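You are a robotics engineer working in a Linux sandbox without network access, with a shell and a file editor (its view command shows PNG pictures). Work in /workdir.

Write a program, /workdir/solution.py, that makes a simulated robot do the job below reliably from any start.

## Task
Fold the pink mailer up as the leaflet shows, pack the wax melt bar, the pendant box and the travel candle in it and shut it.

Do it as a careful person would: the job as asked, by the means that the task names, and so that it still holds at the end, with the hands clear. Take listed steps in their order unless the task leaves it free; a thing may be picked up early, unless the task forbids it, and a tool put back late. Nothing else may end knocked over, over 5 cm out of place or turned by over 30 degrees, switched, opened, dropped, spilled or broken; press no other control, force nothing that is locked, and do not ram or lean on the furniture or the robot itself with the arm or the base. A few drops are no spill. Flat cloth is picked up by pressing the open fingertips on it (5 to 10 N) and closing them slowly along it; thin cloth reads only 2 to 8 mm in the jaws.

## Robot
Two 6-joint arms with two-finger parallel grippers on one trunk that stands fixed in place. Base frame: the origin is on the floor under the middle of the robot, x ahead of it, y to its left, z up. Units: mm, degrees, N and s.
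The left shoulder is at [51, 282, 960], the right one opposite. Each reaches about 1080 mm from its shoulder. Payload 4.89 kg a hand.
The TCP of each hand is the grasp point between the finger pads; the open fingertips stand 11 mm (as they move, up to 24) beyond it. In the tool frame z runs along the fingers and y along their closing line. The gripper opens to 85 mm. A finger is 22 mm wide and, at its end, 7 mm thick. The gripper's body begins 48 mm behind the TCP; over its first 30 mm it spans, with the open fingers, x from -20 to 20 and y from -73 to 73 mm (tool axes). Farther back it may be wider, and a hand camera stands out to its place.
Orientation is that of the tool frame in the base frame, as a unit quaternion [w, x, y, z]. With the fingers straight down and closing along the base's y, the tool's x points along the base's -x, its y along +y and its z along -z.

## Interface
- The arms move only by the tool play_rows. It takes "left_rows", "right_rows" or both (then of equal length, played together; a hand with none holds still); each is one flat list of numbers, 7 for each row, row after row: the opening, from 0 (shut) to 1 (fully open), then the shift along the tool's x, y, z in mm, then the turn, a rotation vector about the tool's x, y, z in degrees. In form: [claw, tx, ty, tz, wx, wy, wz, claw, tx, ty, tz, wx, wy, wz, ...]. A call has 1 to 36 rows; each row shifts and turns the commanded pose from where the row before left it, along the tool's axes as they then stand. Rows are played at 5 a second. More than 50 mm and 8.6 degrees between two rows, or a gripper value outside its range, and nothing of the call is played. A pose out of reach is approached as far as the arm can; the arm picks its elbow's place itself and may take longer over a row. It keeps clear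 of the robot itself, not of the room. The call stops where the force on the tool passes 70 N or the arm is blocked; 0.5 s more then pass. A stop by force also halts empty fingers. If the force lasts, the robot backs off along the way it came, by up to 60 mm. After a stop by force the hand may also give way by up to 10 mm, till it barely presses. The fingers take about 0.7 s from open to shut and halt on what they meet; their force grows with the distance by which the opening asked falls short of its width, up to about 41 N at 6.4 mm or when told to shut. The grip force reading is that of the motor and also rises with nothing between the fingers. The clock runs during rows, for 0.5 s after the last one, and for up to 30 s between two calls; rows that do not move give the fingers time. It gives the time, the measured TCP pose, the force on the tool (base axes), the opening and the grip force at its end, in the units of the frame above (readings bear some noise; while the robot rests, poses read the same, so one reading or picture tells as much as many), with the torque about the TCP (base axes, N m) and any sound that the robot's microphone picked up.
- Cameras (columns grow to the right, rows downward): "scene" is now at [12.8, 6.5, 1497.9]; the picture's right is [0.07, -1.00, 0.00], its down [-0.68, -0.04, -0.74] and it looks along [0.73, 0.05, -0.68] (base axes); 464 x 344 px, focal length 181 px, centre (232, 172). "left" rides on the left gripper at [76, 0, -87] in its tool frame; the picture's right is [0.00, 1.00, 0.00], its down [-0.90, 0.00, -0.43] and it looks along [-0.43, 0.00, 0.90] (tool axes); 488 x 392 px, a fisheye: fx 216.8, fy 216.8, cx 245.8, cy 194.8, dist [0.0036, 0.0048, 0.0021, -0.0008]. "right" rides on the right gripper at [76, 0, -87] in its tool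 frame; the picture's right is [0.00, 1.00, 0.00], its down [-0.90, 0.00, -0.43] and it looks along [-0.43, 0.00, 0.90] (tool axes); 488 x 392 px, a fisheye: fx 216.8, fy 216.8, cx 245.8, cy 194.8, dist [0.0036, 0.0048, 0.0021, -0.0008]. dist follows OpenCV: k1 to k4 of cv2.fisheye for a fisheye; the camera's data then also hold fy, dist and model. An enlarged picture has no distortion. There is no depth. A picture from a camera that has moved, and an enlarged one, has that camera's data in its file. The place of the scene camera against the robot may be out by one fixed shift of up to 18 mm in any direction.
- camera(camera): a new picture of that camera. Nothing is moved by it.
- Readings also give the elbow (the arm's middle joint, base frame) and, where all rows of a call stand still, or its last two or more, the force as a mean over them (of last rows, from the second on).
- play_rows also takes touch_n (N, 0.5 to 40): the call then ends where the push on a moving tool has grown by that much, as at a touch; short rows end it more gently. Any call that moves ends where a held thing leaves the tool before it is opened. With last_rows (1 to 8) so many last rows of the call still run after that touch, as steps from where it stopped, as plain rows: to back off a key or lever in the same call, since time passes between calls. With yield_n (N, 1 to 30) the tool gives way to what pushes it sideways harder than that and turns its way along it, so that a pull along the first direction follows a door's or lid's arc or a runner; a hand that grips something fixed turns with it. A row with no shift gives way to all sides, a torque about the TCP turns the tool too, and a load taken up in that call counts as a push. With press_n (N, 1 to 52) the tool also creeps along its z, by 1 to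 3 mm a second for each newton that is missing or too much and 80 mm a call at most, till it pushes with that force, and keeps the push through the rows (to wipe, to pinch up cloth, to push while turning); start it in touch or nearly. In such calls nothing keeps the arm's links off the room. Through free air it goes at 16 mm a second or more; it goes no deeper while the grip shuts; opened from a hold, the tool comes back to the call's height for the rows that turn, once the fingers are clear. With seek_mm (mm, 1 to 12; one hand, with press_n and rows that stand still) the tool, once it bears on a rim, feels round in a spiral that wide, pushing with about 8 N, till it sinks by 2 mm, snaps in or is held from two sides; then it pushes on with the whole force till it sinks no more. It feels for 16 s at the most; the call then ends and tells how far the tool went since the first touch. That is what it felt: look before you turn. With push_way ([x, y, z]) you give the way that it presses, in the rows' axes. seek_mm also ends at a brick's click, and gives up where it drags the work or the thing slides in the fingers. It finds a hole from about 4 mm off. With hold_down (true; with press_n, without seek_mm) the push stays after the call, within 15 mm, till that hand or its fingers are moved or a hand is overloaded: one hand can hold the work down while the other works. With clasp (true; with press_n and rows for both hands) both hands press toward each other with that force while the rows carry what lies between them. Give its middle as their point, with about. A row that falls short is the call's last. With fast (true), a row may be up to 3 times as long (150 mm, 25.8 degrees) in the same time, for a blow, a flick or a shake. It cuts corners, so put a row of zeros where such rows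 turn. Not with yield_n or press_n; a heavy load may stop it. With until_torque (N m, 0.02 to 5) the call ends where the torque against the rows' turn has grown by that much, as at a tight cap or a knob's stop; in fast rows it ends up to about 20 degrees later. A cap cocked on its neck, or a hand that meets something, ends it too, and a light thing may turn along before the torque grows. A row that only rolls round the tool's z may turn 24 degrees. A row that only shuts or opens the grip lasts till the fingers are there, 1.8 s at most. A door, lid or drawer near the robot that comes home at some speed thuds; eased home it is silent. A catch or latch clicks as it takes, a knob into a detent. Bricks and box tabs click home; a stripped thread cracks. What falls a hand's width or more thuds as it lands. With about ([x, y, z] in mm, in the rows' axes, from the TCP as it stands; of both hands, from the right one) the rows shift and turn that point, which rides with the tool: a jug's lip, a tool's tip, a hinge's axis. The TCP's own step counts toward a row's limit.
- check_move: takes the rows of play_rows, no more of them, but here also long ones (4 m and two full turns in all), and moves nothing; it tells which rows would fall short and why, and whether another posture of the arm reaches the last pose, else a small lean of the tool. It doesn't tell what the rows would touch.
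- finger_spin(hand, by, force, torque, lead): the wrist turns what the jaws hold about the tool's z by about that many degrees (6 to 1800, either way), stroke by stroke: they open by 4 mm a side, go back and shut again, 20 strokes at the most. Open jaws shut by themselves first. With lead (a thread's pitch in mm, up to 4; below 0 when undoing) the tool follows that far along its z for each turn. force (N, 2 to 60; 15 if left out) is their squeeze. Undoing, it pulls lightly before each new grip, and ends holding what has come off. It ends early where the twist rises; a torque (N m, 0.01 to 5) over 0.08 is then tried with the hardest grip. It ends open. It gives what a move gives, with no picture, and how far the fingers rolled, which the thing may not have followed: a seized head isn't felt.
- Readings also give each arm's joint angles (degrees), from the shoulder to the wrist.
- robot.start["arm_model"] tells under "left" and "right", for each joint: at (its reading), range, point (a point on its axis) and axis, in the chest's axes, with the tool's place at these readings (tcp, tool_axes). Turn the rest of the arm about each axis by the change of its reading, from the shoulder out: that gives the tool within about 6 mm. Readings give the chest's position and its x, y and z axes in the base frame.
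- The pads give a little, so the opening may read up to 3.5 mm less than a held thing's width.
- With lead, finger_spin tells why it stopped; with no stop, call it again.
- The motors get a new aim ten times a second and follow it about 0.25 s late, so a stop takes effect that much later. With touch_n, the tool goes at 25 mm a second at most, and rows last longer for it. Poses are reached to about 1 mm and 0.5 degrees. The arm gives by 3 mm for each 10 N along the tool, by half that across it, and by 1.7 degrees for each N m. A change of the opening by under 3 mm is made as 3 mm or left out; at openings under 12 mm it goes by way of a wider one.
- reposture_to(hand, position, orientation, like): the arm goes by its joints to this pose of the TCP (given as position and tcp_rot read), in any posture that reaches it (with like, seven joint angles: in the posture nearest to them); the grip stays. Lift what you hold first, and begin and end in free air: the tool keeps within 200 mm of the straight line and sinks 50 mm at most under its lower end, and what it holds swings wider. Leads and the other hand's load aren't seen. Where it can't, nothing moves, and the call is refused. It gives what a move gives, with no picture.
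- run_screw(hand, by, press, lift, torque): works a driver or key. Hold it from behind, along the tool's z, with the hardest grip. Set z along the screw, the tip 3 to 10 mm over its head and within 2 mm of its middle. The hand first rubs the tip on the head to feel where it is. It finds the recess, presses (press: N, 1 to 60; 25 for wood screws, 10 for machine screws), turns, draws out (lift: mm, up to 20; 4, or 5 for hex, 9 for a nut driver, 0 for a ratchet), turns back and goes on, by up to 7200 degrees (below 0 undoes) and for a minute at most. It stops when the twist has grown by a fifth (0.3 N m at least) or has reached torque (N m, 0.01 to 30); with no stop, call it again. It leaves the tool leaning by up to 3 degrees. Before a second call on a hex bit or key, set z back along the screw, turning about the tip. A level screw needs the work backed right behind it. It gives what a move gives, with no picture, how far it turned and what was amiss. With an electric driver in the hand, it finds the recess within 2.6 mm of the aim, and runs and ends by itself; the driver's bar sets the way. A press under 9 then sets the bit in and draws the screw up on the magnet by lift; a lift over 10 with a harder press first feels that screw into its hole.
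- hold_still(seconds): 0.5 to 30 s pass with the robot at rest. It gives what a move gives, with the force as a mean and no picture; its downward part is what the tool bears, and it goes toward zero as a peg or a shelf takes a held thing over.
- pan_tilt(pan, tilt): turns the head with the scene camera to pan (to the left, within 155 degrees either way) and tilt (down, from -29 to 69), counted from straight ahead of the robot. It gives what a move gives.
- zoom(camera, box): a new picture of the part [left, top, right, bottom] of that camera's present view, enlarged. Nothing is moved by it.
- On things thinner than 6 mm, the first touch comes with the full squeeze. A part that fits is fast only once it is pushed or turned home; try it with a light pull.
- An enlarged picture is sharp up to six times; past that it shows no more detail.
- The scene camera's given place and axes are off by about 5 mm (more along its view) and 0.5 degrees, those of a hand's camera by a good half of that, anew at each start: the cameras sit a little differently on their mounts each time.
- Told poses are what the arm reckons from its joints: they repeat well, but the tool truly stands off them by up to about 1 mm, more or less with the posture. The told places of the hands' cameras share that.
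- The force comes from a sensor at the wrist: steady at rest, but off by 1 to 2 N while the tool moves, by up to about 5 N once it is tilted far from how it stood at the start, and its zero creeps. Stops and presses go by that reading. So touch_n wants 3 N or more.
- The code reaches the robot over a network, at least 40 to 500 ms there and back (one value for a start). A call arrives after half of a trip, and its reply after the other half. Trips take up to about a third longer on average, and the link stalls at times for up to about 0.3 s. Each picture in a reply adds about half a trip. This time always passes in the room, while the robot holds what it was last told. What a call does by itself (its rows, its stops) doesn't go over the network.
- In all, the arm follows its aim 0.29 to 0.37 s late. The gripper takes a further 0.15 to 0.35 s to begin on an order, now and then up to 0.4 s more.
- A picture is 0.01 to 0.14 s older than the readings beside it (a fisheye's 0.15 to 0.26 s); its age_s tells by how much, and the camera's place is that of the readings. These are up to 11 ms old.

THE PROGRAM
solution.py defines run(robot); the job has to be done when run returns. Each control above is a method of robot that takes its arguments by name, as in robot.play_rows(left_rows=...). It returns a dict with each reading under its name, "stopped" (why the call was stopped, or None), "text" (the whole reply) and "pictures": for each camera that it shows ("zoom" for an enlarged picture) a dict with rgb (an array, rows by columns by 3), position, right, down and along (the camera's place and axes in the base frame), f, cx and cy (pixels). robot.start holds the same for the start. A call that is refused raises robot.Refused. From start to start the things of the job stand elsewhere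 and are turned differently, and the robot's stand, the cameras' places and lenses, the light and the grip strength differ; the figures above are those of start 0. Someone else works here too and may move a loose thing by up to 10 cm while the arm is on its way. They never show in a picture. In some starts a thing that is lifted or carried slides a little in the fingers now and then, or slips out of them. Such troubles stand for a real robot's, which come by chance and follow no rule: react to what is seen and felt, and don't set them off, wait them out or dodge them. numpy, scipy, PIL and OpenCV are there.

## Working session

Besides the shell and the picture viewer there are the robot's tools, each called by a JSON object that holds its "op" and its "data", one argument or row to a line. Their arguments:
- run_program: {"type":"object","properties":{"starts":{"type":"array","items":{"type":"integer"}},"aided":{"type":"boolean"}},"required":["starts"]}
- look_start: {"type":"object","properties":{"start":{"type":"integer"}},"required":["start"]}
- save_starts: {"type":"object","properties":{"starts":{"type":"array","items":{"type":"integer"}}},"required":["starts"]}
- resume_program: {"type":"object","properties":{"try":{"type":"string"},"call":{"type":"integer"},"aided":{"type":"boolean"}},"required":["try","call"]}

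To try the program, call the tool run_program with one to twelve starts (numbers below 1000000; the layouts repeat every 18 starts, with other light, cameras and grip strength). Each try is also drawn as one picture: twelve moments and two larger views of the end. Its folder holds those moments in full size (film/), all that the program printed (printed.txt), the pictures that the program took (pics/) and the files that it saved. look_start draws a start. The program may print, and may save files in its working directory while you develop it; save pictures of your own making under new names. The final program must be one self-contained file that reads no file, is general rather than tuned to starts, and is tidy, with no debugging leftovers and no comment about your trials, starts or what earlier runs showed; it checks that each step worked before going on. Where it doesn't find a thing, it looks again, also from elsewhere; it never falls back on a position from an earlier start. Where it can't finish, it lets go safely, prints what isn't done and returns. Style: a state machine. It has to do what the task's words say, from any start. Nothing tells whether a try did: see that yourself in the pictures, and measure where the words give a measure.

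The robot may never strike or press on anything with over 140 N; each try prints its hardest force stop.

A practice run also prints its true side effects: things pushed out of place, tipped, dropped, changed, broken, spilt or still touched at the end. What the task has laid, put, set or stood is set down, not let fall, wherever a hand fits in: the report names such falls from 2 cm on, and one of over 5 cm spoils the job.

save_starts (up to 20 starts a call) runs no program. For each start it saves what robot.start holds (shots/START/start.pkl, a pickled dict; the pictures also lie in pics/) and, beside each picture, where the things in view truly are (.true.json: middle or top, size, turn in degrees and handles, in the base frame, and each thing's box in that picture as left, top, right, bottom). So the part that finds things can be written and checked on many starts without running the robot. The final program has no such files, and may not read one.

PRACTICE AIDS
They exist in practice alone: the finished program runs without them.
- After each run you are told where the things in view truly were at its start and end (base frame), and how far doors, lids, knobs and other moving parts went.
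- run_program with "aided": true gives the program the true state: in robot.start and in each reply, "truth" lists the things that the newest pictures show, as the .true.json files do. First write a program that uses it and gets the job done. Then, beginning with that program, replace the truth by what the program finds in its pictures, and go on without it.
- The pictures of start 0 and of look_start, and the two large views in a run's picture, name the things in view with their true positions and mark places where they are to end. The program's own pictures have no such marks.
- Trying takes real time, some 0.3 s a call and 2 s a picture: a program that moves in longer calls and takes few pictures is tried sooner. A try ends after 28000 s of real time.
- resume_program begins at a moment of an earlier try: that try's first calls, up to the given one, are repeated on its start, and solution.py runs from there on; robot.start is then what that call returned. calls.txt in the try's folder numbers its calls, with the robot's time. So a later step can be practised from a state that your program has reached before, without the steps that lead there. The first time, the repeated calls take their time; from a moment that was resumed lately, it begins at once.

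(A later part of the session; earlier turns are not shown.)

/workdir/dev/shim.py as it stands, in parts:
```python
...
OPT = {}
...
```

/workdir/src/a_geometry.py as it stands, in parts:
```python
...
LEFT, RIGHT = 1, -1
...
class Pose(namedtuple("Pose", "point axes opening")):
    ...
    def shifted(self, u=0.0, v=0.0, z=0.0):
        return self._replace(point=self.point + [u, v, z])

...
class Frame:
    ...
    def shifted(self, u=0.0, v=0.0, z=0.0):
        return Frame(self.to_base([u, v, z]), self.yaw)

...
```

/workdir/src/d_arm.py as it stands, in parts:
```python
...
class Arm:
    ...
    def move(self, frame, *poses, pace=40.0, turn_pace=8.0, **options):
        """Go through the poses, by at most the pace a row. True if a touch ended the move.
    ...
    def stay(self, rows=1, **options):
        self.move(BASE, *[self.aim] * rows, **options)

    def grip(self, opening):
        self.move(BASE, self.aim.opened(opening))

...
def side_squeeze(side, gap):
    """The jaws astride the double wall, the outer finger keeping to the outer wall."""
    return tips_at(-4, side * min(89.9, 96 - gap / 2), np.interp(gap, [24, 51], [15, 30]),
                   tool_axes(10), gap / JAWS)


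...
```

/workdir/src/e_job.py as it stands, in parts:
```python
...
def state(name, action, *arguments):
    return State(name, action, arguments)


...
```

```bash
cd /workdir; cat src/a_geometry.py src/d_arm.py
```

```text
"""Fold a roll-end mailer, pack a wax melt bar, a pendant box and a travel candle in it, shut it.

The blank is drawn to the table's edge, where the fingers get under its walls. One hand holds it
while the other folds. Card springs back, so each crease is bent past its angle and held a while.

Lengths are in mm, angles in degrees, forces in N. The mailer's frame lies on the table under the
middle of its floor: u runs from the front wall to the back wall, v to the left, z up.
"""
import re
from collections import Counter, namedtuple
from contextlib import suppress

import cv2
import numpy as np
from scipy.spatial.transform import Rotation

LEFT, RIGHT = 1, -1
NAMES = {LEFT: "left", RIGHT: "right"}
X, Y, Z = np.eye(3)


# ---------------------------------------------------------------------------------------------
# Frames and poses
# ---------------------------------------------------------------------------------------------

def turn(axis, degrees):
    return Rotation.from_rotvec(np.asarray(axis, float) * np.radians(degrees)).as_matrix()


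def turn_between(first, second):
    """The rotation vector, in the first axes, that leads to the second."""
    return np.degrees(Rotation.from_matrix(first.T @ second).as_rotvec())


def wrap(degrees, period=360):
    return (degrees + period / 2) % period - period / 2


def steps(first, last, step):
    return np.linspace(first, last, int(np.ceil(abs(last - first) / step)) + 1)


class Pose(namedtuple("Pose", "point axes opening")):
    """A hand's TCP, its axes as columns and its opening from 0 to 1."""

    def shifted(self, u=0.0, v=0.0, z=0.0):
        return self._replace(point=self.point + [u, v, z])

    def backed(self, distance):
        return self._replace(point=self.point - distance * self.axes[:, 2])

    def opened(self, opening):
        return self._replace(opening=opening)


class Frame:
    """A level frame: its origin in the base frame and its turn about the vertical."""

    def __init__(self, origin, yaw):
        self.origin = np.array(origin, float)
        self.yaw = float(yaw)
        self.axes = turn(Z, yaw)

    def to_base(self, points):
        return np.asarray(points, float) @ self.axes.T + self.origin

    def to_local(self, points):
        return (np.asarray(points, float) - self.origin) @ self.axes

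    def pose_to_base(self, pose):
        return Pose(self.to_base(pose.point), self.axes @ pose.axes, pose.opening)

    def pose_to_local(self, pose):
        return Pose(self.to_local(pose.point), self.axes.T @ pose.axes, pose.opening)

    def shifted(self, u=0.0, v=0.0, z=0.0):
        return Frame(self.to_base([u, v, z]), self.yaw)

    def at_height(self, z):
        return Frame([*self.origin[:2], z], self.yaw)


BASE = Frame([0, 0, 0], 0)


# ---------------------------------------------------------------------------------------------
# The mailer: panels on hinges, given as they lie in the flat blank
# ---------------------------------------------------------------------------------------------

CARD = 3.0
HALF_DEPTH = 54.0
LID_HINGE = 121.5
TUCK_HINGE = 226.5
EAR_HINGE = 89.5
WING_HINGE = 82.0
WALL_MIDDLE = 90.0
RIM = 70.0

Panel = namedtuple("Panel", "parent hinge outward outline")


def arc(u, v, radius, first, last, count=5):
    return [(u + radius * np.cos(a), v + radius * np.sin(a))
            for a in np.radians(np.linspace(first, last, count))]


def rectangle(u0, u1, v0, v1):
    return [(u0, v0), (u1, v0), (u1, v1), (u0, v1)]


def mailer_panels():
    front = [(-54, -91), (-54, 91), (-122, 91), *arc(-122, 0, 10, 90, -90), (-122, -91)]
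    tuck = [(TUCK_HINGE, -77.5), *arc(266, -57.5, 20, -90, 0), *arc(266, 57.5, 20, 0, 90),
            (TUCK_HINGE, 77.5)]
    ear = [(56.5, EAR_HINGE), (119, EAR_HINGE), (118, 115), (104, 140), (56.5, 140)]
    wing = [(122, WING_HINGE), (217, WING_HINGE), (196, 141), (166, 141), (148, 128), (132, 106)]
    inner = [(-52, 168.3), (52, 168.3), (48.5, 234), (-48.5, 234)]
    panels = {
        "floor": Panel(None, None, None, rectangle(-54, 54, -93.5, 93.5)),
        "front": Panel("floor", -HALF_DEPTH * X, -X, front),
        "back": Panel("floor", HALF_DEPTH * X, X, rectangle(54, LID_HINGE, -91, 91)),
        "lid": Panel("back", LID_HINGE * X, X, rectangle(LID_HINGE, TUCK_HINGE, -82.5, 82.5)),
        "tuck": Panel("lid", TUCK_HINGE * X, X, tuck),
    }
    for side in (LEFT, RIGHT):
        for name, parent, hinge, outline in (
                ("front ear", "front", EAR_HINGE, [(-u, v) for u, v in ear]),
                ("back ear", "back", EAR_HINGE, ear),
                ("wing", "lid", WING_HINGE, wing),
                ("outer", "floor", 93.5, rectangle(-55.5, 55.5, 93.5, 161)),
                ("top", ("outer", side), 161, rectangle(-52, 52, 161, 168.3)),
                ("inner", ("top", side), 168.3, inner)):
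            panels[name, side] = Panel(parent, hinge * side * Y, side * Y,
                                       [(u, v * side) for u, v in outline])
    return panels


PANELS = mailer_panels()


def panel_place(folds, name):
    """The rotation and shift that take a panel from the flat blank to its folded place."""
    panel = PANELS[name]
    if panel.parent is None:
        return np.eye(3), np.zeros(3)
    axes, shift = panel_place(folds, panel.parent)
    own = turn(np.cross(panel.outward, Z), folds.get(name, 0))
    pivot = panel.hinge + CARD / 2 * Z
    return axes @ own, axes @ (pivot - own @ pivot) + shift


def outer_face(folds, name, u, v):
    """A point on the side of a panel that lay on the table, and the normal there."""
    axes, shift = panel_place(folds, name)
    return axes @ [u, v, 0] + shift, -axes[:, 2]


def loop(outline, height, step=4.0):
    """An outline as a close row of points at a height."""
    corners = np.array(outline, float)
    points = np.vstack([np.linspace(a, b, int(np.linalg.norm(b - a) / step) + 1, endpoint=False)
                        for a, b in zip(corners, np.roll(corners, -1, 0)) if (a != b).any()])
    return np.column_stack([points, np.full(len(points), height)])


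def panel_rim(folds, name, eye=None):
    """The rim of the panel's face that is turned to the eye; without one, of its outer face."""
    axes, shift = panel_place(folds, name)
    inside = eye is not None and (eye - shift) @ axes[:, 2] > CARD / 2
    return loop(PANELS[name].outline, CARD * inside) @ axes.T + shift


def carried_by(name):
    """The panel and all that hang on it."""
    return [name] + [further for other, panel in PANELS.items() if panel.parent == name
                     for further in carried_by(other)]


# ---------------------------------------------------------------------------------------------
# The hands
# ---------------------------------------------------------------------------------------------

MOST_ROWS = 36
JAWS = 85.0
PAD = 6.4
DOWN = np.diag([-1.0, 1.0, -1.0])


class Blocked(Exception):
    """A move was stopped by force."""

    def __init__(self, side, reason):
        super().__init__(f"the {NAMES[side]} hand was {reason}")
        self.side = side


def tip_reach(opening):
    """How far the fingertips stand beyond the TCP; they swing on links."""
    return np.sqrt(57.2 ** 2 - (opening * JAWS / 2 - 5) ** 2) - 32.5


def tool_axes(lean=0.0, toward=180.0, roll=0.0, side=LEFT):
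    """Fingers down and camera to the front, then rolled about the vertical, then with the hand's
    body leant toward an azimuth (0 is +u, 90 is +v). For the right side the mirror image."""
    return turn(turn(Z, side * toward) @ Y, lean) @ turn(Z, side * roll) @ DOWN


def tips_at(u, v, z, axes=DOWN, opening=0.0):
    """The pose with the middle between the fingertips at this place."""
    return Pose(np.array([u, v, z], float), axes, opening).backed(tip_reach(opening))


def touching(point, normal, axes, opening=0.0, finger=0):
    """The pose in which a fingertip touches a plane over this point of it.

    finger: 1 or -1 for the finger on that side of the tool's y, 0 for the two together."""
    half, reach = opening * JAWS / 2, tip_reach(opening)
    end = ((11, 0, 0), (11, PAD, 0), (7, PAD, 7), (7, 13, 9))
    corners = np.array([[sign * x, which * (half + y), reach - back] for x, y, back in end
                        for sign in (1, -1) for which in ((finger,) if finger else (1, -1))])
    middle = np.array([0, finger * (half + PAD / 2), reach])
    stand_off = -((corners - middle) @ axes.T @ normal).min()
    return Pose(point + stand_off * np.asarray(normal) - axes @ middle, axes, opening)


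def spaced(start, poses, pace, turn_pace):
    """The way through the poses in steps of at most this shift and turn."""
    path = []
    for pose in poses:
        shift, spin = pose.point - start.point, turn_between(start.axes, pose.axes)
        count = max(np.linalg.norm(shift) / pace, np.linalg.norm(spin) / turn_pace, 1)
        path += [Pose(start.point + part * shift, start.axes @ turn(spin, part), pose.opening)
                 for part in np.linspace(0, 1, int(np.ceil(count - 1e-6)) + 1)[1:]]
        start = pose
    return path


def rows_along(start, poses):
    rows = []
    for pose in poses:
        rows += [pose.opening, *start.axes.T @ (pose.point - start.point),
                 *turn_between(start.axes, pose.axes)]
        start = pose
    return [float(number) for number in rows]


class Arm:
    """One arm. It keeps the commanded pose (aim), from which the rows of the next call start."""

    def __init__(self, robot, side):
        self.robot = robot
        self.side = side
        self.name = NAMES[side]
        self.mount = np.zeros(6)
        self.reply = robot.start
        self.aim = self.measured()
        self.carrying = False
        self.clicks = 0

    def reading(self, name):
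        return np.array(self.reply[f"{self.name}_{name}"], float)

    def measured(self):
        axes = Rotation.from_quat(np.roll(self.reading("tcp_rot"), -1)).as_matrix()
        return Pose(self.reading("position"), axes, min(1.0, float(self.reading("finger_gap")) / JAWS))

    def here(self, frame):
        return frame.pose_to_local(self.aim)

    def tips(self, frame):
        """Where the fingertips are measured to be."""
        pose = self.measured()
        return frame.to_local(pose.backed(-tip_reach(pose.opening)).point)

    def move(self, frame, *poses, pace=40.0, turn_pace=8.0, **options):
        """Go through the poses, by at most the pace a row. True if a touch ended the move.

        If what the hand carries leaves it, the move ends there and `carrying` turns False."""
        path = spaced(self.aim, map(frame.pose_to_base, poses), pace, turn_pace)
        while path:
            catching_up = spaced(self.aim, path[:1], 49, 8.5)[:-1]
            stop = self.play((catching_up + path)[:MOST_ROWS], options)
            if stop and "as was asked" in stop:
                return True
            if stop and "left the tool" not in stop:
                raise Blocked(self.side, stop)
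            if stop and self.carrying:
                self.carrying = False
                break
            # Card that comes off a finger, or a row out of reach, ends the call but not the move.
            last = re.search(r"(?:stopped in|arm can:) row (\d+)", self.reply["text"])
            played = int(last.group(1)) - bool(stop) if last else MOST_ROWS
            path = path[max(1, played - len(catching_up)):]
        return False

    def play(self, poses, options):
        rows = {f"{self.name}_rows": rows_along(self.aim, poses)}
        self.reply = self.robot.play_rows(**rows, **options)
        self.clicks += sum(line.count("click") for line in self.reply["text"].splitlines()
                           if line.startswith("heard"))
        # The robot's commanded pose is the measured one, but for what the arm gives under load.
        asked, now = poses[-1], self.measured()
        force = now.axes.T @ self.reading("contact_force")
        give = now.axes @ (force * [0.15, 0.15, 0.3]) * (np.linalg.norm(force) > 2.5)
        shift, spin = now.point - give - asked.point, turn_between(asked.axes, now.axes)
        astray = np.linalg.norm(shift) > 1.3 or np.linalg.norm(spin) > 1.2
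        trust = 1.0 if astray or self.reply["stopped"] or "press_n" in options else 0.35
        self.aim = Pose(asked.point + trust * shift, asked.axes @ turn(spin, trust), asked.opening)
        return self.reply["stopped"]

    def reaches(self, frame, *poses):
        rows = rows_along(self.aim, [frame.pose_to_base(pose) for pose in poses])
        return "short" not in self.robot.check_move(**{f"{self.name}_rows": rows})["text"]

    def stay(self, rows=1, **options):
        self.move(BASE, *[self.aim] * rows, **options)

    def grip(self, opening):
        self.move(BASE, self.aim.opened(opening))

    def holds(self, width):
        return bool(abs(self.reading("finger_gap") - width - 1) < 4 and self.reading("grip_force") > 5)

    def holds_card(self):
        return bool(1.5 < self.reading("finger_gap") < 5)

    def lower(self, depth, force, pace=1.5):
        """Go down by the depth at most, till the push has grown by the force. True on a touch."""
        return self.move(BASE, self.aim.shifted(z=-depth), pace=pace, touch_n=force)

    def hold_down(self, force):
        self.stay(5, press_n=force, hold_down=True, push_way=[float(x) for x in -self.aim.axes[2]])

    def wait(self, seconds):
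        self.reply = self.robot.hold_still(seconds=seconds)

    def look(self, frame=BASE, *poses):
        """Go through the poses, come to rest and take a picture."""
        if poses:
            self.move(frame, *poses, poses[-1], poses[-1])
        return View(self.robot.camera(camera=self.name)["pictures"][self.name], self.mount)


# ---------------------------------------------------------------------------------------------
# Hand poses for the folds, in the mailer's frame
# ---------------------------------------------------------------------------------------------

SETTING_TIME = 7.0
LID_AT_REST = -13.0


def both(name, angle):
    return {(name, side): angle for side in (LEFT, RIGHT)}


ERECTED = {"front": 90, "back": 88, "lid": LID_AT_REST, **both("front ear", 90), **both("back ear", 90),
           **both("outer", 90), **both("top", 90), **both("inner", 90)}


def overhead(side, roll=90.0):
    """Clear above the mailer's side; rolled by 90 degrees, the camera is over the mailer."""
    return tips_at(10, side * 106, 230, tool_axes(roll=roll, side=side))


def parked(side):
    return tips_at(-10, side * 200, 200, tool_axes(20, 90, 0, side))


def flat_hold(u, z):
    """The right hand, leaning far to the front, with both open fingertips on the flat blank."""
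    return touching(np.array([u, 0, z], float), Z, tool_axes(56), 0.6)


def back_stroke(angle):
    """The left finger lifts the back wall by the tuck flap, then slides down to push the wall."""
    radius = np.interp(angle, [84, 104], [188, 58])
    early, late = np.interp(angle, [62, 84], [0, 1]), np.interp(angle, [104, 134], [0, 1])
    axes = tool_axes(68 - 38 * late, 95 - 35 * early - 45 * late, 5 - 35 * early + 20 * late)
    folds = {"back": angle, "lid": np.interp(radius, [67, 188], [0, 10])}
    u = HALF_DEPTH + radius
    name = "tuck" if u > TUCK_HINGE else "lid" if u > LID_HINGE else "back"
    return touching(*outer_face(folds, name, u, 58 - 48 * late), axes)


def front_pinch(side, angle=90.0):
    """A pinch on the front wall from its free edge, the hand leaning out to its side."""
    fold = turn(Y, angle - 90)
    place = np.array([-HALF_DEPTH, 0, CARD / 2]) + fold @ [0, side * 48, 36]
    return tips_at(*place, fold @ tool_axes(25, 90, -90, side))


def front_ear_stroke(side, angle):
    axes = tool_axes(np.interp(angle, [0, 90, 160], [14, 10, 8]),
                     np.interp(angle, [0, 90, 160], [140, 90, 70]), 0, side)
    name = "front ear", side
    return touching(*outer_face({"front": 90, name: angle}, name, -78.5, side * (EAR_HINGE + 36)), axes)


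def back_ear_stroke(side, angle, height=26.0):
    """The finger comes in under the wing. It ends low, so that it does not tip the wall back."""
    if angle < 0:
        return back_ear_stroke(side, 0, height).shifted(-0.78 * angle, 0.3 * side * angle)
    axes = tool_axes(np.interp(angle, [10, 50, 100, 150], [57, 50, 24, 18]),
                     np.interp(angle, [0, 45, 100, 150], [72, 95, 125, 165]),
                     np.interp(angle, [0, 30], [-18, 0]), side)
    name, u = ("back ear", side), 52.5 + np.interp(angle, [70, 130], [height, 13])
    return touching(*outer_face({"back": 91, name: angle}, name, u, side * (EAR_HINGE + 36)), axes)


def side_stroke(side, total, opening=0.0):
    """A finger on the inner wall raises the side and rolls it over; total sums its three creases."""
    outer = min(90.0, 0.87 * total)
    rest = (total - outer) / 2
    folds = {("outer", side): outer, ("top", side): min(rest, 90), ("inner", side): rest}
    axes = (turn(X, -side * np.interp(total, [15, 70, 150, 200, 235], [64, 48, 15, 15, 0]))
            @ tool_axes(np.interp(total, [70, 200], [16, 10])))
    u, v = np.interp(total, [15, 70], [-36, -4]), np.interp(total, [150, 180, 225], [214, 207, 219])
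    return touching(*outer_face(folds, ("inner", side), u, side * v), axes, opening, -side if opening else 0)


def side_squeeze(side, gap):
    """The jaws astride the double wall, the outer finger keeping to the outer wall."""
    return tips_at(-4, side * min(89.9, 96 - gap / 2), np.interp(gap, [24, 51], [15, 30]),
                   tool_axes(10), gap / JAWS)


def wall_touch(side):
    """Both open fingertips against a side wall from outside."""
    name = "outer", side
    return touching(*outer_face(ERECTED, name, -15, side * 143), rim_hold(side).axes, 0.6)


def rim_hold(side):
    """Both open fingertips on a side wall's top."""
    return tips_at(-15, side * 98, RIM - 0.8, tool_axes(22, 90, -90, side), 0.6)


def gripping(item, u, v, z, axes):
    """A light grip on a thing whose foot is at this place."""
    pose = touching(np.array([u, v, z + item.held_at]), Z, axes, item.width / JAWS)
    return pose.opened((item.width - 4) / JAWS)


def wing_stroke(side, angle):
    if angle < 0:
        return wing_stroke(side, 0).shifted(-0.78 * angle, 0.1 * side * angle)
    axes = tool_axes(np.interp(angle, [10, 50, 100, 150], [45, 40, 28, 18]),
                     np.interp(angle, [0, 45, 100, 150], [75, 95, 125, 165]),
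                     np.interp(angle, [0, 30], [-15, 0]), side)
    name = "wing", side
    return touching(*outer_face({**ERECTED, name: angle}, name, LID_HINGE + 44, side * (WING_HINGE + 42)), axes)


def tuck_pinch(lid, tuck):
    """A pinch on the tuck flap from its end."""
    axes, shift = panel_place({**ERECTED, "lid": lid, "tuck": tuck}, "tuck")
    place = axes @ [TUCK_HINGE + 30, 20, CARD / 2] + shift
    return tips_at(*place, axes @ np.column_stack([Y, -Z, -X]))


def lid_stroke(angle):
    """The front finger of the open hand curls the tuck flap in behind the front wall and so draws
    the lid along; from there on the rear finger presses the lid down."""
    opening = 0.5
    if angle <= 63:
        folds = {**ERECTED, "lid": angle,
                 "tuck": np.interp(angle, [-13, 0, 15, 25, 35, 45], [66, 85, 98, 106, 111, 113])}
        axes = tool_axes(np.interp(angle, [29, 63], [0, 32]), 180, -90)
        return touching(*outer_face(folds, "tuck", TUCK_HINGE + 40, 0), axes, opening, -1)
    along = np.interp(angle, [63, 69, 78], [66, 66, 84])
    point, normal = outer_face({**ERECTED, "lid": angle}, "lid", LID_HINGE + along, 0)
    fall = point[2] + CARD / 2 - np.interp(angle, [63, 70, 90], [78, 76, 73])
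    axes = tool_axes(np.degrees(np.arcsin(fall / (opening * JAWS + PAD))), 180, -90)
    return touching(point, normal, axes, opening, 1)
```

```bash
cd /workdir; cat dev/s.sh; for s in 479 459 440 521 225 360; do echo "#### $s"; dev/s.sh 047_start$s 'lock the right' 170 | head -7;  dev/s.sh 047_start$s 'lock the left' 170 | head -7; done
```

```text
#!/bin/bash
# s.sh RUN 'state regex' : compact log of one state
sed -n "/^== $2/,/^=> $2/p" /workdir/runs/$1/log.txt | sed -E 's/play_rows //; s/ +/ /g; s/\[ /[/g; s/the commanded pose now.*//; s/the force on the tool changed by as much as was asked/touch/' | cut -c1-${3:-170}
#### 479
== lock the right side wall (after call 110)
 111 325s r 8r tips[-3.8 -80.8 17.8] F[0.3 3.1 3.6] gap 28.5 grip 2 | LFE=92 RFE=91 LBE=94 RBE=92 F=89 B=86 RO=90 RT=99 RI=62 lid=-12?
 112 327s r 7r tips[-3.8 -89.8 17.8] F[-1.6 1.7 8.1] gap 9.2 grip 12 | LFE=92 RFE=90 LBE=94 RBE=90 F=89 B=86 RO=90 RT=72 RI=108 lid=-12?
 113 328s r 1r tips[-3.7 -89.8 17.7] F[-1.3 1.8 8. ] gap 9.2 grip 13 | LFE=92 RFE=90 LBE=94 RBE=90 F=89 B=86 RO=90 RT=72 RI=108 lid=-12?
 114 330s r 1r tips[-4.3 -90.3 18.5] F[-0.8 0.3 -0.6] gap 25.5 grip 0 | LFE=92 RFE=90 LBE=94 RBE=90 F=88 B=86 RO=90 RT=79 RI=101 lid=-12?
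 115 332s r 5r tips[0.5 -90.5 88.7] F[-1. 0.5 -0.7] gap 25.5 grip 0 | LFE=92 RFE=90 LBE=94 RBE=90 F=89 B=86? RO=90 RT=80 RI=100 lid=-12
 116 333s r 4r tips[-0.2 -89.7 75.9] F[-1.1 -0.1 -0.4] gap 0.0 grip 23 | LFE=92 RFE=90 LBE=94 RBE=90 F=89 B=86? RO=90 RT=80 RI=99 lid=-12 heard: click, click
== lock the left side wall (after call 135)
 136 392s l 8r tips[-3.4 81.6 18.6] F[0.9 -1.1 1.7] gap 28.1 grip 1 | LFE=91 RFE=90 LBE=92 RBE=90 F=89 B=89? LO=90 RO=90 LT=99 RT=88 LI=61 RI=91 lid=-12? stopped in row 8
 137 392s l 1r tips[-3.3 81.6 18.3] F[1.8 -0.9 2.3] gap 28.5 grip 2 | LFE=91 RFE=90 LBE=92 RBE=90 F=89 B=89? LO=90 RO=90 LT=99 RT=88 LI=61 RI=91 lid=-12?
 138 395s l 7r tips[-4.3 90.3 18.1] F[-0.6 1.9 11.4] gap 9.2 grip 24 | LFE=90 RFE=90 LBE=90 RBE=90 F=90 B=89? LO=90 RO=90 LT=70 RT=88 LI=110 RI=91 lid=-12?
 139 396s l 1r tips[-4.1 90.2 18. ] F[-1.3 1.6 13.1] gap 9.2 grip 23 | LFE=90 RFE=90 LBE=90 RBE=90 F=90 B=89? LO=90 RO=90 LT=70 RT=88 LI=110 RI=91 lid=-12?
 140 398s l 1r tips[-4.3 89.7 18.7] F[0.4 -0.5 0.8] gap 25.2 grip 0 | LFE=90 RFE=90 LBE=90 RBE=90 F=90 B=89? LO=90 RO=90 LT=78 RT=88 LI=101 RI=91 lid=-12?
 141 400s l 5r tips[-0.2 89.6 88.2] F[0. -0.7 0.2] gap 25.2 grip 0 | LFE=90 RFE=90 LBE=90 RBE=90? F=90 B=89? LO=90 RO=90 LT=78 RT=88 LI=101 RI=91 lid=-12?
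#### 459
== lock the right side wall (after call 109)
 110 348s r 8r tips[-3.9 -81.6 18.5] F[0.3 0.7 3.1] gap 28.4 grip 1 | LFE=91 RFE=93 LBE=95 RBE=93 F=89 B=87 RO=90 RT=99 RI=61 lid=-12? stopped in row 8 (right hand): the 
 111 349s r 1r tips[-3.8 -81.6 18.7] F[0.8 0.5 1.1] gap 28.4 grip 2 | LFE=91 RFE=92 LBE=95 RBE=93 F=89 B=87 RO=90 RT=99 RI=61 lid=-12?
 112 351s r 7r tips[-3.6 -90.9 18.3] F[-1. -3.6 9.3] gap 9.7 grip 30 | LFE=91 RFE=90 LBE=95 RBE=90 F=89 B=87 RO=90 RT=72 RI=108 lid=-12?
 113 352s r 1r tips[-3.4 -90.7 18.3] F[-1.2 -3.1 9.9] gap 9.7 grip 30 | LFE=91 RFE=90 LBE=95 RBE=90 F=89 B=87 RO=90 RT=72 RI=108 lid=-12?
 114 355s r 1r tips[-3.8 -89.6 18.9] F[0.3 0.4 0.1] gap 25.1 grip 0 | LFE=91 RFE=90 LBE=95 RBE=90 F=89 B=87 RO=90 RT=78 RI=101 lid=-12?
 115 357s r 5r tips[-0.9 -89. 88.2] F[0.1 0.2 -0.3] gap 25.1 grip 0 | LFE=91 RFE=90 LBE=95 RBE=90 F=89 B=87? RO=90 RT=79 RI=100 lid=-12
== lock the left side wall (after call 135)
 136 420s l 8r tips[-4.2 81.8 18.2] F[-0.7 -2.1 2.8] gap 28.4 grip 2 | LFE=91 RFE=90 LBE=93 RBE=90 F=89 B=89? LO=90 RO=90 LT=99 RT=87 LI=61 RI=92 lid=-12?
 137 422s l 7r tips[-4. 90. 18.6] F[-2. 1.2 8.5] gap 9.2 grip 33 | LFE=90 RFE=90 LBE=90 RBE=90 F=90 B=89? LO=90 RO=90 LT=74 RT=87 LI=106 RI=92 lid=-12?
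 138 424s l 1r tips[-4. 90. 18.6] F[-1.2 0.6 7.5] gap 9.2 grip 32 | LFE=90 RFE=90 LBE=90 RBE=90 F=90 B=89? LO=90 RO=90 LT=74 RT=87 LI=106 RI=92 lid=-12?
 139 426s l 1r tips[-4.3 89.8 19. ] F[0.5 0.5 -0.5] gap 25.1 grip 0 | LFE=90 RFE=90 LBE=90 RBE=90 F=90 B=89? LO=90 RO=90 LT=78 RT=87 LI=101 RI=92 lid=-12?
 140 428s l 5r tips[-0.1 89.9 89.2] F[0.6 0.5 -0.5] gap 25.1 grip 0 | LFE=90 RFE=90 LBE=90 RBE=90? F=90 B=89? LO=90 RO=90 LT=79 RT=87 LI=100 RI=92 lid=-12?
 141 429s l 4r tips[-0.5 90. 75.8] F[-0.7 1.2 -0.2] gap 0.0 grip 25 | LFE=90 RFE=90 LBE=90 RBE=90? F=90 B=89? LO=90 RO=90 LT=79 RT=87 LI=100 RI=92 lid=-12?
#### 440
== lock the right side wall (after call 110)
 111 343s r 8r tips[-3.3 -81.7 18.8] F[0.5 0.4 1. ] gap 27.2 grip 1 | LFE=91 RFE=92 LBE=94 RBE=91 F=89 B=86 RO=90 RT=98 RI=63 lid=-11? stopped in row 8 (right hand): the 
 112 344s r 1r tips[-3.7 -81.7 18.5] F[1.5 -0.2 2.7] gap 27.2 grip 3 | LFE=91 RFE=92 LBE=94 RBE=91 F=90 B=86 RO=90 RT=98 RI=63 lid=-11?
 113 346s r 7r tips[-3.8 -90. 18.4] F[0.9 -1.6 6.9] gap 9.2 grip 39 | LFE=91 RFE=90 LBE=94 RBE=90 F=90 B=86 RO=90 RT=72 RI=108 lid=-11?
 114 347s r 1r tips[-3.8 -90. 18.4] F[-0.2 -2.2 8.2] gap 9.2 grip 39 | LFE=91 RFE=90 LBE=94 RBE=90 F=90 B=86 RO=90 RT=72 RI=108 lid=-11?
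 115 349s r 1r tips[-4.2 -89.5 18.9] F[0.1 0.5 -0.1] gap 25.2 grip 0 | LFE=91 RFE=90 LBE=94 RBE=90 F=89 B=86 RO=90 RT=78 RI=101 lid=-11?
 116 351s r 5r tips[-0.8 -89.5 88. ] F[0.2 0.1 -0.9] gap 25.2 grip 0 | LFE=91 RFE=90 LBE=94 RBE=90 F=89 B=86? RO=90 RT=79 RI=101 lid=-11
== lock the left side wall (after call 136)
 137 413s l 7r tips[-4. 81.6 18.2] F[-0.5 -2. 3.5] gap 28.4 grip 2 | LFE=90 RFE=90 LBE=93 RBE=90 F=90 B=89? LO=90 RO=90 LT=99 RT=89 LI=61 RI=91 lid=-11?
 138 416s l 7r tips[-3.4 89.8 19.2] F[-2.6 -1.2 9.8] gap 9.2 grip 30 | LFE=90 RFE=90 LBE=90 RBE=90 F=90 B=89? LO=90 RO=90 LT=71 RT=89 LI=109 RI=91 lid=-11?
 139 416s l 1r tips[-3.3 89.7 19.2] F[-0.4 -1. 9.5] gap 9.2 grip 30 | LFE=90 RFE=90 LBE=90 RBE=90 F=90 B=89? LO=90 RO=90 LT=72 RT=89 LI=109 RI=91 lid=-11?
 140 418s l 1r tips[-3.7 90.3 19.8] F[0.1 0.3 0.3] gap 25.2 grip 0 | LFE=90 RFE=90 LBE=90 RBE=90 F=90 B=89? LO=90 RO=90 LT=78 RT=89 LI=102 RI=91 lid=-11?
 141 420s l 5r tips[0. 90.6 88.4] F[-0.2 0.5 -0.1] gap 25.2 grip 0 | LFE=90 RFE=90 LBE=90 RBE=90? F=90 B=89? LO=90 RO=90 LT=78 RT=89 LI=101 RI=91 lid=-11?
 142 422s l 4r tips[0.3 89.7 76.2] F[0. 0.6 0.7] gap 0.0 grip 30 | LFE=90 RFE=90 LBE=90 RBE=90? F=90 B=89? LO=90 RO=90 LT=78 RT=89 LI=101 RI=91 lid=-11?
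#### 521
== lock the right side wall (after call 110)
 111 328s r 8r tips[-4. -81.1 18.9] F[-0.3 2.7 2.2] gap 29.1 grip 1 | LFE=93 RFE=90 LBE=93 RBE=90 F=89 B=86 RO=90 RT=99 RI=62 lid=-12?
 112 330s r 7r tips[-3.5 -89.1 19.3] F[-1.8 0. 10.6] gap 9.3 grip 27 | LFE=93 RFE=90 LBE=93 RBE=90 F=90 B=86 RO=90 RT=70 RI=110 lid=-12?
 113 331s r 1r tips[-3.5 -89.1 19.3] F[1.4 1.2 8.1] gap 9.3 grip 27 | LFE=93 RFE=90 LBE=93 RBE=90 F=90 B=86 RO=90 RT=70 RI=110 lid=-12?
 114 333s r 1r tips[-4. -90.2 20.1] F[-0.4 -0.9 0.9] gap 25.1 grip 0 | LFE=93 RFE=90 LBE=93 RBE=90 F=89 B=86 RO=90 RT=78 RI=101 lid=-12?
 115 335s r 5r tips[0.4 -91.5 87.4] F[0.5 -0.5 0.6] gap 25.1 grip 0 | LFE=93 RFE=90 LBE=93 RBE=90 F=89 B=86? RO=90 RT=79 RI=101 lid=-12
 SHORT [0.4 -1.5 -4.9]
== lock the left side wall (after call 135)
 136 394s l 8r tips[-3.6 81.1 18.1] F[1.5 -1.3 3.6] gap 27.9 grip 2 | LFE=92 RFE=90 LBE=92 RBE=90 F=89 B=89? LO=90 RO=90 LT=99 RT=87 LI=61 RI=93 lid=-12?
 137 397s l 7r tips[-3.4 88.7 18.3] F[-2.1 -5.2 10.7] gap 17.1 grip 18 | LFE=89 RFE=90 LBE=89 RBE=90 F=90 B=89? LO=89 RO=90 LT=75 RT=87 LI=96 RI=93 lid=-12?
 138 398s l 1r tips[-3.4 88.8 18.3] F[-2.1 -4.9 10.2] gap 16.7 grip 16 | LFE=89 RFE=90 LBE=89 RBE=90 F=90 B=89? LO=89 RO=90 LT=75 RT=87 LI=97 RI=93 lid=-12?
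 139 400s l 1r tips[-3.7 88.2 19. ] F[0.3 0. -1. ] gap 25.7 grip 0 | LFE=90 RFE=90 LBE=90 RBE=90 F=90 B=89? LO=90 RO=90 LT=80 RT=87 LI=100 RI=93 lid=-12?
 140 401s l 5r tips[0.4 90.7 88.7] F[0.6 0.4 -1.7] gap 25.7 grip 0 | LFE=90 RFE=90 LBE=90 RBE=90? F=90 B=89? LO=90 RO=90 LT=80 RT=87 LI=99 RI=93 lid=-12?
 141 403s l 4r tips[-0.3 89.8 75.2] F[0. 0.9 -0.8] gap 0.0 grip 22 | LFE=90 RFE=90 LBE=90 RBE=90? F=90 B=89? LO=90 RO=90 LT=80 RT=87 LI=99 RI=93 lid=-12? heard: click, cl
#### 225
== lock the right side wall (after call 111)
 112 358s r 8r tips[-4.1 -83.2 17.2] F[0.2 -3.2 1.1] gap 28.0 grip 3 | LFE=91 RFE=91 LBE=94 RBE=91 F=89 B=86 RO=90 RT=98 RI=63 lid=-12?
 113 360s r 7r tips[-3.4 -91.3 17.2] F[-1.4 -6. 6. ] gap 9.7 grip 23 | LFE=91 RFE=90 LBE=94 RBE=90 F=89 B=86 RO=90 RT=70 RI=110 lid=-12?
 114 361s r 1r tips[-3.4 -91.2 17.2] F[-0.8 -4.8 5.1] gap 9.7 grip 23 | LFE=91 RFE=90 LBE=94 RBE=90 F=89 B=86 RO=90 RT=70 RI=110 lid=-12?
 115 363s r 1r tips[-3.8 -86.8 15.3] F[0.7 0.1 0.3] gap 25.6 grip 0 | LFE=91 RFE=90 LBE=94 RBE=90 F=89 B=86 RO=90 RT=78 RI=101 lid=-12?
 116 365s r 6r tips[-0.9 -90.1 92.1] F[0.1 -0.6 0.1] gap 25.6 grip 0 | LFE=91 RFE=90 LBE=94 RBE=90 F=89 B=86? RO=90 RT=79 RI=100 lid=-12
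 117 367s r 4r tips[0.1 -90. 76. ] F[-0.3 -0.6 0.3] gap 0.0 grip 16 | LFE=91 RFE=90 LBE=94 RBE=90 F=89 B=86? RO=90 RT=79 RI=100 lid=-12
== lock the left side wall (after call 136)
 137 430s l 8r tips[-3.8 81. 17.8] F[-1.4 -3.9 3.7] gap 28.4 grip 2 | LFE=91 RFE=90 LBE=92 RBE=90 F=89 B=89? LO=90 RO=90 LT=99 RT=90 LI=61 RI=89 lid=-12?
 138 433s l 7r tips[-3.9 90. 17.9] F[-0.6 -0.8 7.4] gap 9.2 grip 18 | LFE=90 RFE=90 LBE=90 RBE=90 F=89 B=89? LO=90 RO=90 LT=71 RT=90 LI=109 RI=89 lid=-12?
 139 434s l 1r tips[-3.9 89.9 17.9] F[-1.6 -1.3 7.4] gap 9.2 grip 18 | LFE=90 RFE=90 LBE=90 RBE=90 F=89 B=89? LO=90 RO=90 LT=72 RT=90 LI=109 RI=89 lid=-12?
 140 437s l 1r tips[-4.4 90. 18.6] F[0.6 -0.1 -0.2] gap 25.6 grip 0 | LFE=90 RFE=90 LBE=90 RBE=90 F=89 B=89? LO=90 RO=90 LT=78 RT=90 LI=102 RI=89 lid=-12?
 141 439s l 5r tips[0. 90.3 89. ] F[0.2 0. -1.1] gap 25.6 grip 0 | LFE=90 RFE=90 LBE=90 RBE=90? F=89 B=89? LO=90 RO=90 LT=78 RT=90 LI=101 RI=89 lid=-12?
 142 440s l 4r tips[0.1 90. 76.3] F[0.4 -0.1 -0.1] gap 0.0 grip 16 | LFE=90 RFE=90 LBE=90 RBE=90? F=89 B=89? LO=90 RO=90 LT=78 RT=90 LI=101 RI=89 lid=-12?
#### 360
== lock the right side wall (after call 109)
 110 350s r 8r tips[-4.2 -81.1 18.8] F[0.3 3.7 3.5] gap 28.3 grip 2 | LFE=91 RFE=92 LBE=95 RBE=92 F=89 B=87 RO=90 RT=99 RI=61 lid=-12?
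 111 353s r 7r tips[-3.9 -89.7 18.7] F[-3.1 0.2 7.9] gap 9.4 grip 17 | LFE=91 RFE=90 LBE=95 RBE=90 F=89 B=87 RO=90 RT=71 RI=109 lid=-12?
 112 354s r 1r tips[-3.8 -89.6 18.7] F[-2.7 0.4 8.1] gap 9.1 grip 17 | LFE=91 RFE=90 LBE=95 RBE=90 F=89 B=87 RO=90 RT=72 RI=109 lid=-12?
 113 356s r 1r tips[-4.1 -90.3 19.4] F[-0.2 0.6 0.1] gap 25.5 grip 0 | LFE=91 RFE=90 LBE=95 RBE=90 F=88 B=87 RO=90 RT=79 RI=101 lid=-12?
 114 358s r 5r tips[-0.4 -90.2 88. ] F[-0.2 0.5 -0.2] gap 25.5 grip 0 | LFE=91 RFE=90 LBE=95 RBE=90 F=88 B=87? RO=90 RT=79 RI=100 lid=-12
 SHORT [-0.3 -0.1 -4.3]
== lock the left side wall (after call 134)
 135 422s l 7r tips[-3.7 80.9 17.8] F[0.7 -3.2 2.8] gap 28.0 grip 1 | LFE=91 RFE=90 LBE=93 RBE=90 F=89 B=88? LO=90 RO=90 LT=99 RT=89 LI=61 RI=90 lid=-12?
 136 424s l 7r tips[-3. 89.6 18.4] F[-1.3 -0.6 8.5] gap 9.1 grip 28 | LFE=90 RFE=90 LBE=90 RBE=90 F=90 B=88? LO=90 RO=90 LT=71 RT=89 LI=109 RI=90 lid=-12?
 137 426s l 1r tips[-3. 89.6 18.3] F[-1.5 -0.5 8.7] gap 9.1 grip 28 | LFE=90 RFE=90 LBE=90 RBE=90 F=90 B=88? LO=90 RO=90 LT=71 RT=89 LI=109 RI=90 lid=-12?
 138 428s l 1r tips[-3.4 90.1 19. ] F[0.8 -0.5 0. ] gap 25.2 grip 0 | LFE=90 RFE=90 LBE=90 RBE=90 F=90 B=88? LO=90 RO=90 LT=78 RT=89 LI=102 RI=90 lid=-12?
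 139 430s l 5r tips[-0.6 90.6 88.1] F[0.7 0. -0.8] gap 25.2 grip 0 | LFE=90 RFE=90 LBE=90 RBE=90? F=90 B=88? LO=90 RO=90 LT=78 RT=89 LI=101 RI=90 lid=-12?
 SHORT [-0.6 0.6 -4.2]
```

```bash
cd /workdir; cat dev/shim.py; cat dev/build.sh; ls runs/047_start502 | head -50; sed -n 300,316p src/e_job.py
```

```text
# ======== dev shim ========
import pickle, time, json
np.set_printoptions(precision=1, suppress=True, linewidth=200)
OPT = {}
SH = {'left front ear':'LFE','right front ear':'RFE','left back ear':'LBE','right back ear':'RBE','front wall':'F','back wall':'B','left outer wall':'LO','right outer wall':'RO','left wall top':'LT','right wall top':'RT','left inner wall':'LI','right inner wall':'RI','lid':'lid','left lid wing':'LW','right lid wing':'RW','tuck flap':'T'}
class Spy:
    def __init__(s, robot):
        s.robot = robot; s.start = robot.start; s.Refused = robot.Refused; s.n = 0; s.T = {}; s.now = {}; s.job = None; s.state = ''; s.log = open('log.txt', 'w'); s.clock = 0; s.note(robot.start)
    def note(s, r):
        s.now = {t['name'].replace('pink mailer ', ''): t for t in r.get('truth', [])}; s.T.update(s.now); s.clock = r.get('clock', s.clock)
    def angles(s): return ' '.join(f"{v}={s.T[k]['now']:.0f}{'' if k in s.now else '?'}" for k, v in SH.items() if k in s.T and abs(s.T[k]['now']) > 1.5)
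    def box(s):
        m = s.T.get('pink mailer')
        return Frame([*m['centre'][:2], 740], m['yaw'] + 90) if m else None
    def boxerr(s):
        b = s.box()
        if b is None or s.job.box is None: return ''
        m = s.T['pink mailer']
        return f"box {b.origin[:2]} {b.yaw:.0f} z{m['centre'][2]:.0f} t{m['tilt']} err {b.to_local(s.job.box.origin)} {wrap(s.job.box.yaw - b.yaw):.1f}"
    def items(s):
        b = s.box()
        return ' '.join(f"{i.name.split()[1]}{b.to_local(s.T[i.name]['centre']).round()}{wrap(s.T[i.name]['yaw'] - b.yaw, 180):.0f}t{s.T[i.name]['tilt']}" for i in ITEMS if i.name in s.T and b)
    def __getattr__(s, name):
        def call(**kw):
            t0 = time.time(); r = getattr(s.robot, name)(**kw); s.n += 1; s.note(r)
            extra = [l for l in r.get('text', '').split('\n') if l.strip() and not l.startswith(('left_', 'right_', 'clock', 'chest', 'head', 'taken', 'truth', 'left joints', 'right joints')) and 'of its own' not in l]
            h = 'left' if 'left_rows' in kw else 'right' if 'right_rows' in kw else None; d = ''
            if name == 'play_rows':
                a = s.job.arms[LEFT if h == 'left' else RIGHT]; old = a.reply; a.reply = r
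                d = f"{h[0]} {len(kw[h + '_rows']) // 7}r tips{a.tips(s.job.box or BASE)} F{a.reading('contact_force')} gap {a.reading('finger_gap'):.1f} grip {a.reading('grip_force'):.0f} " + ' '.join(f'{k}={v}' for k, v in kw.items() if k.endswith('_n')); a.reply = old
            if name == 'camera':
                p = dict(r['pictures'][kw['camera']]); p['rgb'] = cv2.imencode('.png', p['rgb'])[1]; j = s.job
                pickle.dump(dict(pic=p, cam=kw['camera'], state=s.state, T=s.T, seen=list(s.now), box=j.box and (j.box.origin, j.box.yaw), folds=j.folds, mounts=[j.left.mount, j.right.mount], aims=[tuple(j.left.aim), tuple(j.right.aim)]), open(f'v{s.n:03d}.pkl', 'wb'))
            packing = any(i.name in s.state for i in ITEMS)
            if name == 'check_move' and 'short' in r['text']: return r
            print(f"  {s.n} {s.clock:.0f}s {name} {d} | {s.items() if packing else s.angles()}", *(l[:200] for l in extra), file=s.log, flush=True)
            return r
        return call
_run, _init, _play, _align, _search, _fa, _fe = run, Job.__init__, Arm.play, align, search, fold_angle, find_table_edge
def run(robot):
    global STATES, align, search, fold_angle, find_table_edge
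    spy = Spy(robot); t0 = time.time()
    def init(job, r):
        _init(job, r); spy.job = job
        if 'resume' in OPT:
            d = pickle.load(open(OPT['resume'], 'rb')); spy.n = d['n']
            for k, v in d['frames'].items(): setattr(job, k, Frame(*v))
            for k, v in d['plain'].items(): setattr(job, k, v)
            for a, (aim, mount, carrying) in zip((job.left, job.right), d['arms']): a.aim = Pose(*aim); a.mount[:] = mount; a.carrying = carrying
        if 'setup' in OPT: OPT['setup'](job)
    def play(arm, poses, options):
        stop = _play(arm, poses, options); d = arm.measured().point - poses[-1].point
        if not stop and 'press_n' not in options and np.linalg.norm(d) > 4 and np.linalg.norm(arm.reading('contact_force')) < 8: print('   SHORT', d, file=spy.log)
        return stop
    def align(views, frame, looks, *a, **k):
        f, sh = _align(views, frame, looks, *a, **k); print(f'   align {f.origin} {f.yaw:.1f} moved {f.origin - frame.origin} share {sh:.2f}', file=spy.log); return f, sh
    def search(*a):
        f, sc = _search(*a)
        if spy.state != 'find the blank': print(f'   search {f.origin} {f.yaw:.0f} score {sc:.2f}', file=spy.log)
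        return f, sc
    def fold_angle(*a):
        r = _fa(*a); print(f'   fold {a[3]} {r[0]:.0f} score {r[1]:.2f}', file=spy.log); return r
    def find_table_edge(*a):
        r = _fe(*a); print(f'   edge {r[0].origin} {r[0].yaw:.2f} strength {r[1]:.2f}', file=spy.log); return r
    Job.__init__ = init; Arm.play = play
    def wrapped(state):
        def action(job, *a):
            spy.state = state.name; print(f'== {state.name} (after call {spy.n})', file=spy.log)
            pickle.dump(dict(n=spy.n, frames={k: (v.origin, v.yaw) for k, v in vars(job).items() if isinstance(v, Frame)}, plain={k: v for k, v in vars(job).items() if isinstance(v, (int, float, str, list, type(None))) or k == 'folds'}, arms=[(tuple(x.aim), x.mount, x.carrying) for x in (job.left, job.right)]), open(f's{spy.n:03d}.pkl', 'wb'))
            ok = state.action(job, *a); packing = any(i.name in state.name for i in ITEMS)
            print(f"=> {state.name}: {ok} {spy.clock:.0f}s real {time.time() - t0:.0f} {spy.items() if packing else spy.angles()} {spy.boxerr()}", file=spy.log, flush=True)
            return ok
        return state._replace(action=action)
    names = [s.name for s in STATES]
    STATES = [wrapped(s) for s in STATES[names.index(OPT.get('first', names[0])):names.index(OPT.get('last', names[-1])) + 1] if not any(w in s.name for w in OPT.get('skip', ()))]
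    _run(spy)
    print(spy.angles(), spy.items(), file=spy.log); spy.log.close()
#!/bin/bash
# build.sh [shim]: writes solution.py
cd /workdir; cat src/[a-e]_*.py > src/main.txt; cp src/main.txt solution.py
if [ -n "$1" ]; then cat dev/shim.py >> solution.py; for x in "${@:2}"; do echo "$x" >> solution.py; done; fi
python3 -m py_compile solution.py && wc -l solution.py
calls.txt
film
film.png
log.txt
pics
printed.txt
s000.pkl
s002.pkl
s004.pkl
s013.pkl
s027.pkl
s036.pkl
s056.pkl
s066.pkl
s075.pkl
s084.pkl
s090.pkl
s099.pkl
s108.pkl
s117.pkl
s127.pkl
s138.pkl
s147.pkl
s156.pkl
s165.pkl
solution.py
v002.pkl
v004.pkl
v006.pkl
v013.pkl
v015.pkl
v017.pkl
v019.pkl
v022.pkl
v024.pkl
v026.pkl
v029.pkl
v036.pkl
v056.pkl
v066.pkl
v075.pkl
v084.pkl
v099.pkl
v108.pkl
v117.pkl
        arm, pose = self.arms[side], rim_hold(side)
        arm.move(self.box, pose.shifted(z=12), pace=4)
        arm.move(self.box, pose.shifted(-10, side * 50, 70), parked(side))

    def set_on_table(self):
        """The right hand slides the box fully onto the table, where the left holds it by its rim."""
        self.slide_box(self.goal.shifted(28, PACKING_Y - self.goal.origin[1]))
        self.inspect(LEFT)
        if not self.hold_rim(LEFT):
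            self.release_rim(LEFT)
            return False
        self.unpinch(RIGHT)
        self.pinching = None
        return True

    def find_item(self, item):
        table = self.box.shifted(100, -370, TRAY_FLOOR)
```

```bash
cd /workdir; cp -r src src_047; cat > /tmp/diag.py <<'EOF'
def diag(job):
    side=RIGHT; arm, box = job.right, job.box
    arm.move(box, *(side_squeeze(side, gap) for gap in (47, 43, 39, 35, 31, 28, 28)), pace=10)
    arm.move(box, *(side_squeeze(side, gap) for gap in (22, 16, 0, 0, 0, 0, 0)))
    arm.grip(0)
    arm.stay(4)
    for dz in (2,4,6,8):
        arm.move(box, side_squeeze(side,0).shifted(z=dz), side_squeeze(side,0).shifted(z=dz))
    for du in (4,-4,0):
        arm.move(box, side_squeeze(side,0).shifted(u=du,z=6), side_squeeze(side,0).shifted(u=du,z=6))
    return True
STATES=[state('diag',diag)]
OPT.update(resume='/workdir/runs/047_start502/s117.pkl')
EOF
dev/build.sh shim "$(cat /tmp/diag.py)"
```

```text
1467 solution.py
```

{"op": "resume_program", "data": {
  "try": "047_start502",
  "call": 117,
  "aided": true
}}

```text
start 502: the program ran to its end; ended at 366 s after 11 calls; force stops 0; side effects: order mailer front is still touched; order mailer right side is still touched; order mailer right inner is still touched; picture: runs/048_start502/film.png
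truly, at the start (base frame, mm): pink mailer middle [768.0, 235.0, 741.0], turned -106.0 degrees; wax melt bar middle [779.0, -254.0, 752.0], turned -171.0 degrees; pink mailer inside top [772.0, 234.0, 743.0], turned -106.0 degrees; pendant box middle [769.0, -169.0, 752.0], turned -178.0 degrees; travel candle middle [760.0, -85.0, 752.0], turned -168.0 degrees; order tray middle [769.0, -169.0, 745.0], turned -174.0 degrees; pink mailer left front ear middle [717.0, 369.0, 741.0], turned to -0.0 degrees (shut 90.0, open 0.0); pink mailer front wall middle [684.0, 260.0, 741.0], turned to 0.0 degrees (shut 90.0, open 0.0); pink mailer left outer wall middle [804.0, 358.0, 741.0], turned to -0.0 degrees (shut 90.0, open 0.0); pink mailer left wall top middle [814.0, 394.0, 741.0], turned to 0.0 degrees (shut 90.0, open 0.0); pink mailer right inner wall middle [711.0, 42.0, 741.0], turned to 0.0 degrees (shut 90.0, open 0.0); pink mailer left inner wall middle [824.0, 429.0, 741.0], turned to 0.0 degrees (shut 90.0, open 0.0); pink mailer right front ear middle [653.0, 150.0, 741.0], turned to -0.0 degrees (shut 90.0, open 0.0); pink mailer left back ear middle [883.0, 320.0, 741.0], turned to 0.0 degrees (shut 90.0, open 0.0); pink mailer right wall top middle [722.0, 77.0, 741.0], turned to 0.0 degrees (shut 90.0, open 0.0); pink mailer back wall middle [852.0, 211.0, 741.0], turned to -0.0 degrees (shut 90.0, open 0.0)
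truly, at the end (base frame, mm): pink mailer middle [621.0, 249.0, 743.0], turned -89.0 degrees; wax melt bar middle [779.0, -254.0, 752.0], turned -171.0 degrees; pink mailer inside top [625.0, 249.0, 744.0], turned -89.0 degrees; pendant box middle [769.0, -169.0, 752.0], turned -178.0 degrees; travel candle middle [760.0, -85.0, 752.0], turned -168.0 degrees; pink mailer right inner wall middle [623.0, 162.0, 779.0], turned to 110.0 degrees (shut 90.0, open 0.0); pink mailer right outer wall middle [623.0, 155.0, 776.0], turned to 90.2 degrees (shut 90.0, open 0.0); pink mailer right front ear middle [592.0, 158.0, 775.0], turned to 89.7 degrees (shut 90.0, open 0.0); pink mailer right wall top middle [623.0, 159.0, 811.0], turned to 70.1 degrees (shut 90.0, open 0.0); pink mailer right back ear middle [655.0, 159.0, 776.0], turned to 89.7 degrees (shut 90.0, open 0.0); pink mailer left front ear middle [590.0, 338.0, 776.0], turned to 91.0 degrees (shut 90.0, open 0.0); pink mailer front wall middle [567.0, 248.0, 777.0], turned to 89.6 degrees (shut 90.0, open 0.0); pink mailer left back ear middle [652.0, 338.0, 776.0], turned to 92.5 degrees (shut 90.0, open 0.0); pink mailer left outer wall middle [619.0, 376.0, 743.0], turned to 0.2 degrees (shut 90.0, open 0.0); pink mailer back wall middle [677.0, 249.0, 776.0], turned to 86.8 degrees (shut 90.0, open 0.0); pink mailer right lid wing middle [695.0, 142.0, 860.0], turned to 0.0 degrees (shut 90.0, open 0.0)
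truly, parts that move: pink mailer left front ear turns from 90 (shut) to 0 (open) degrees: -0 at the start, -0 to 153.3 on the way, 91 at the end; pink mailer front wall turns from 90 (shut) to 0 (open) degrees: 0 at the start, -3 to 90.3 on the way, 89.6 at the end; pink mailer left outer wall turns from 90 (shut) to 0 (open) degrees: -0 at the start, -0 to 0.3 on the way, 0.2 at the end; pink mailer left wall top turns from 90 (shut) to 0 (open) degrees: 0 at the start, 0 to 0 on the way, 0 at the end; pink mailer right inner wall turns from 90 (shut) to 0 (open) degrees: 0 at the start, 0 to 110 on the way, 110 at the end; pink mailer left inner wall turns from 90 (shut) to 0 (open) degrees: 0 at the start, 0 to 0 on the way, 0 at the end; pink mailer right front ear turns from 90 (shut) to 0 (open) degrees: -0 at the start, -0 to 154.4 on the way, 89.7 at the end; pink mailer left back ear turns from 90 (shut) to 0 (open) degrees: 0 at the start, -72.9 to 156.4 on the way, 92.5 at the end
The mailer is folded, packed and shut.
```

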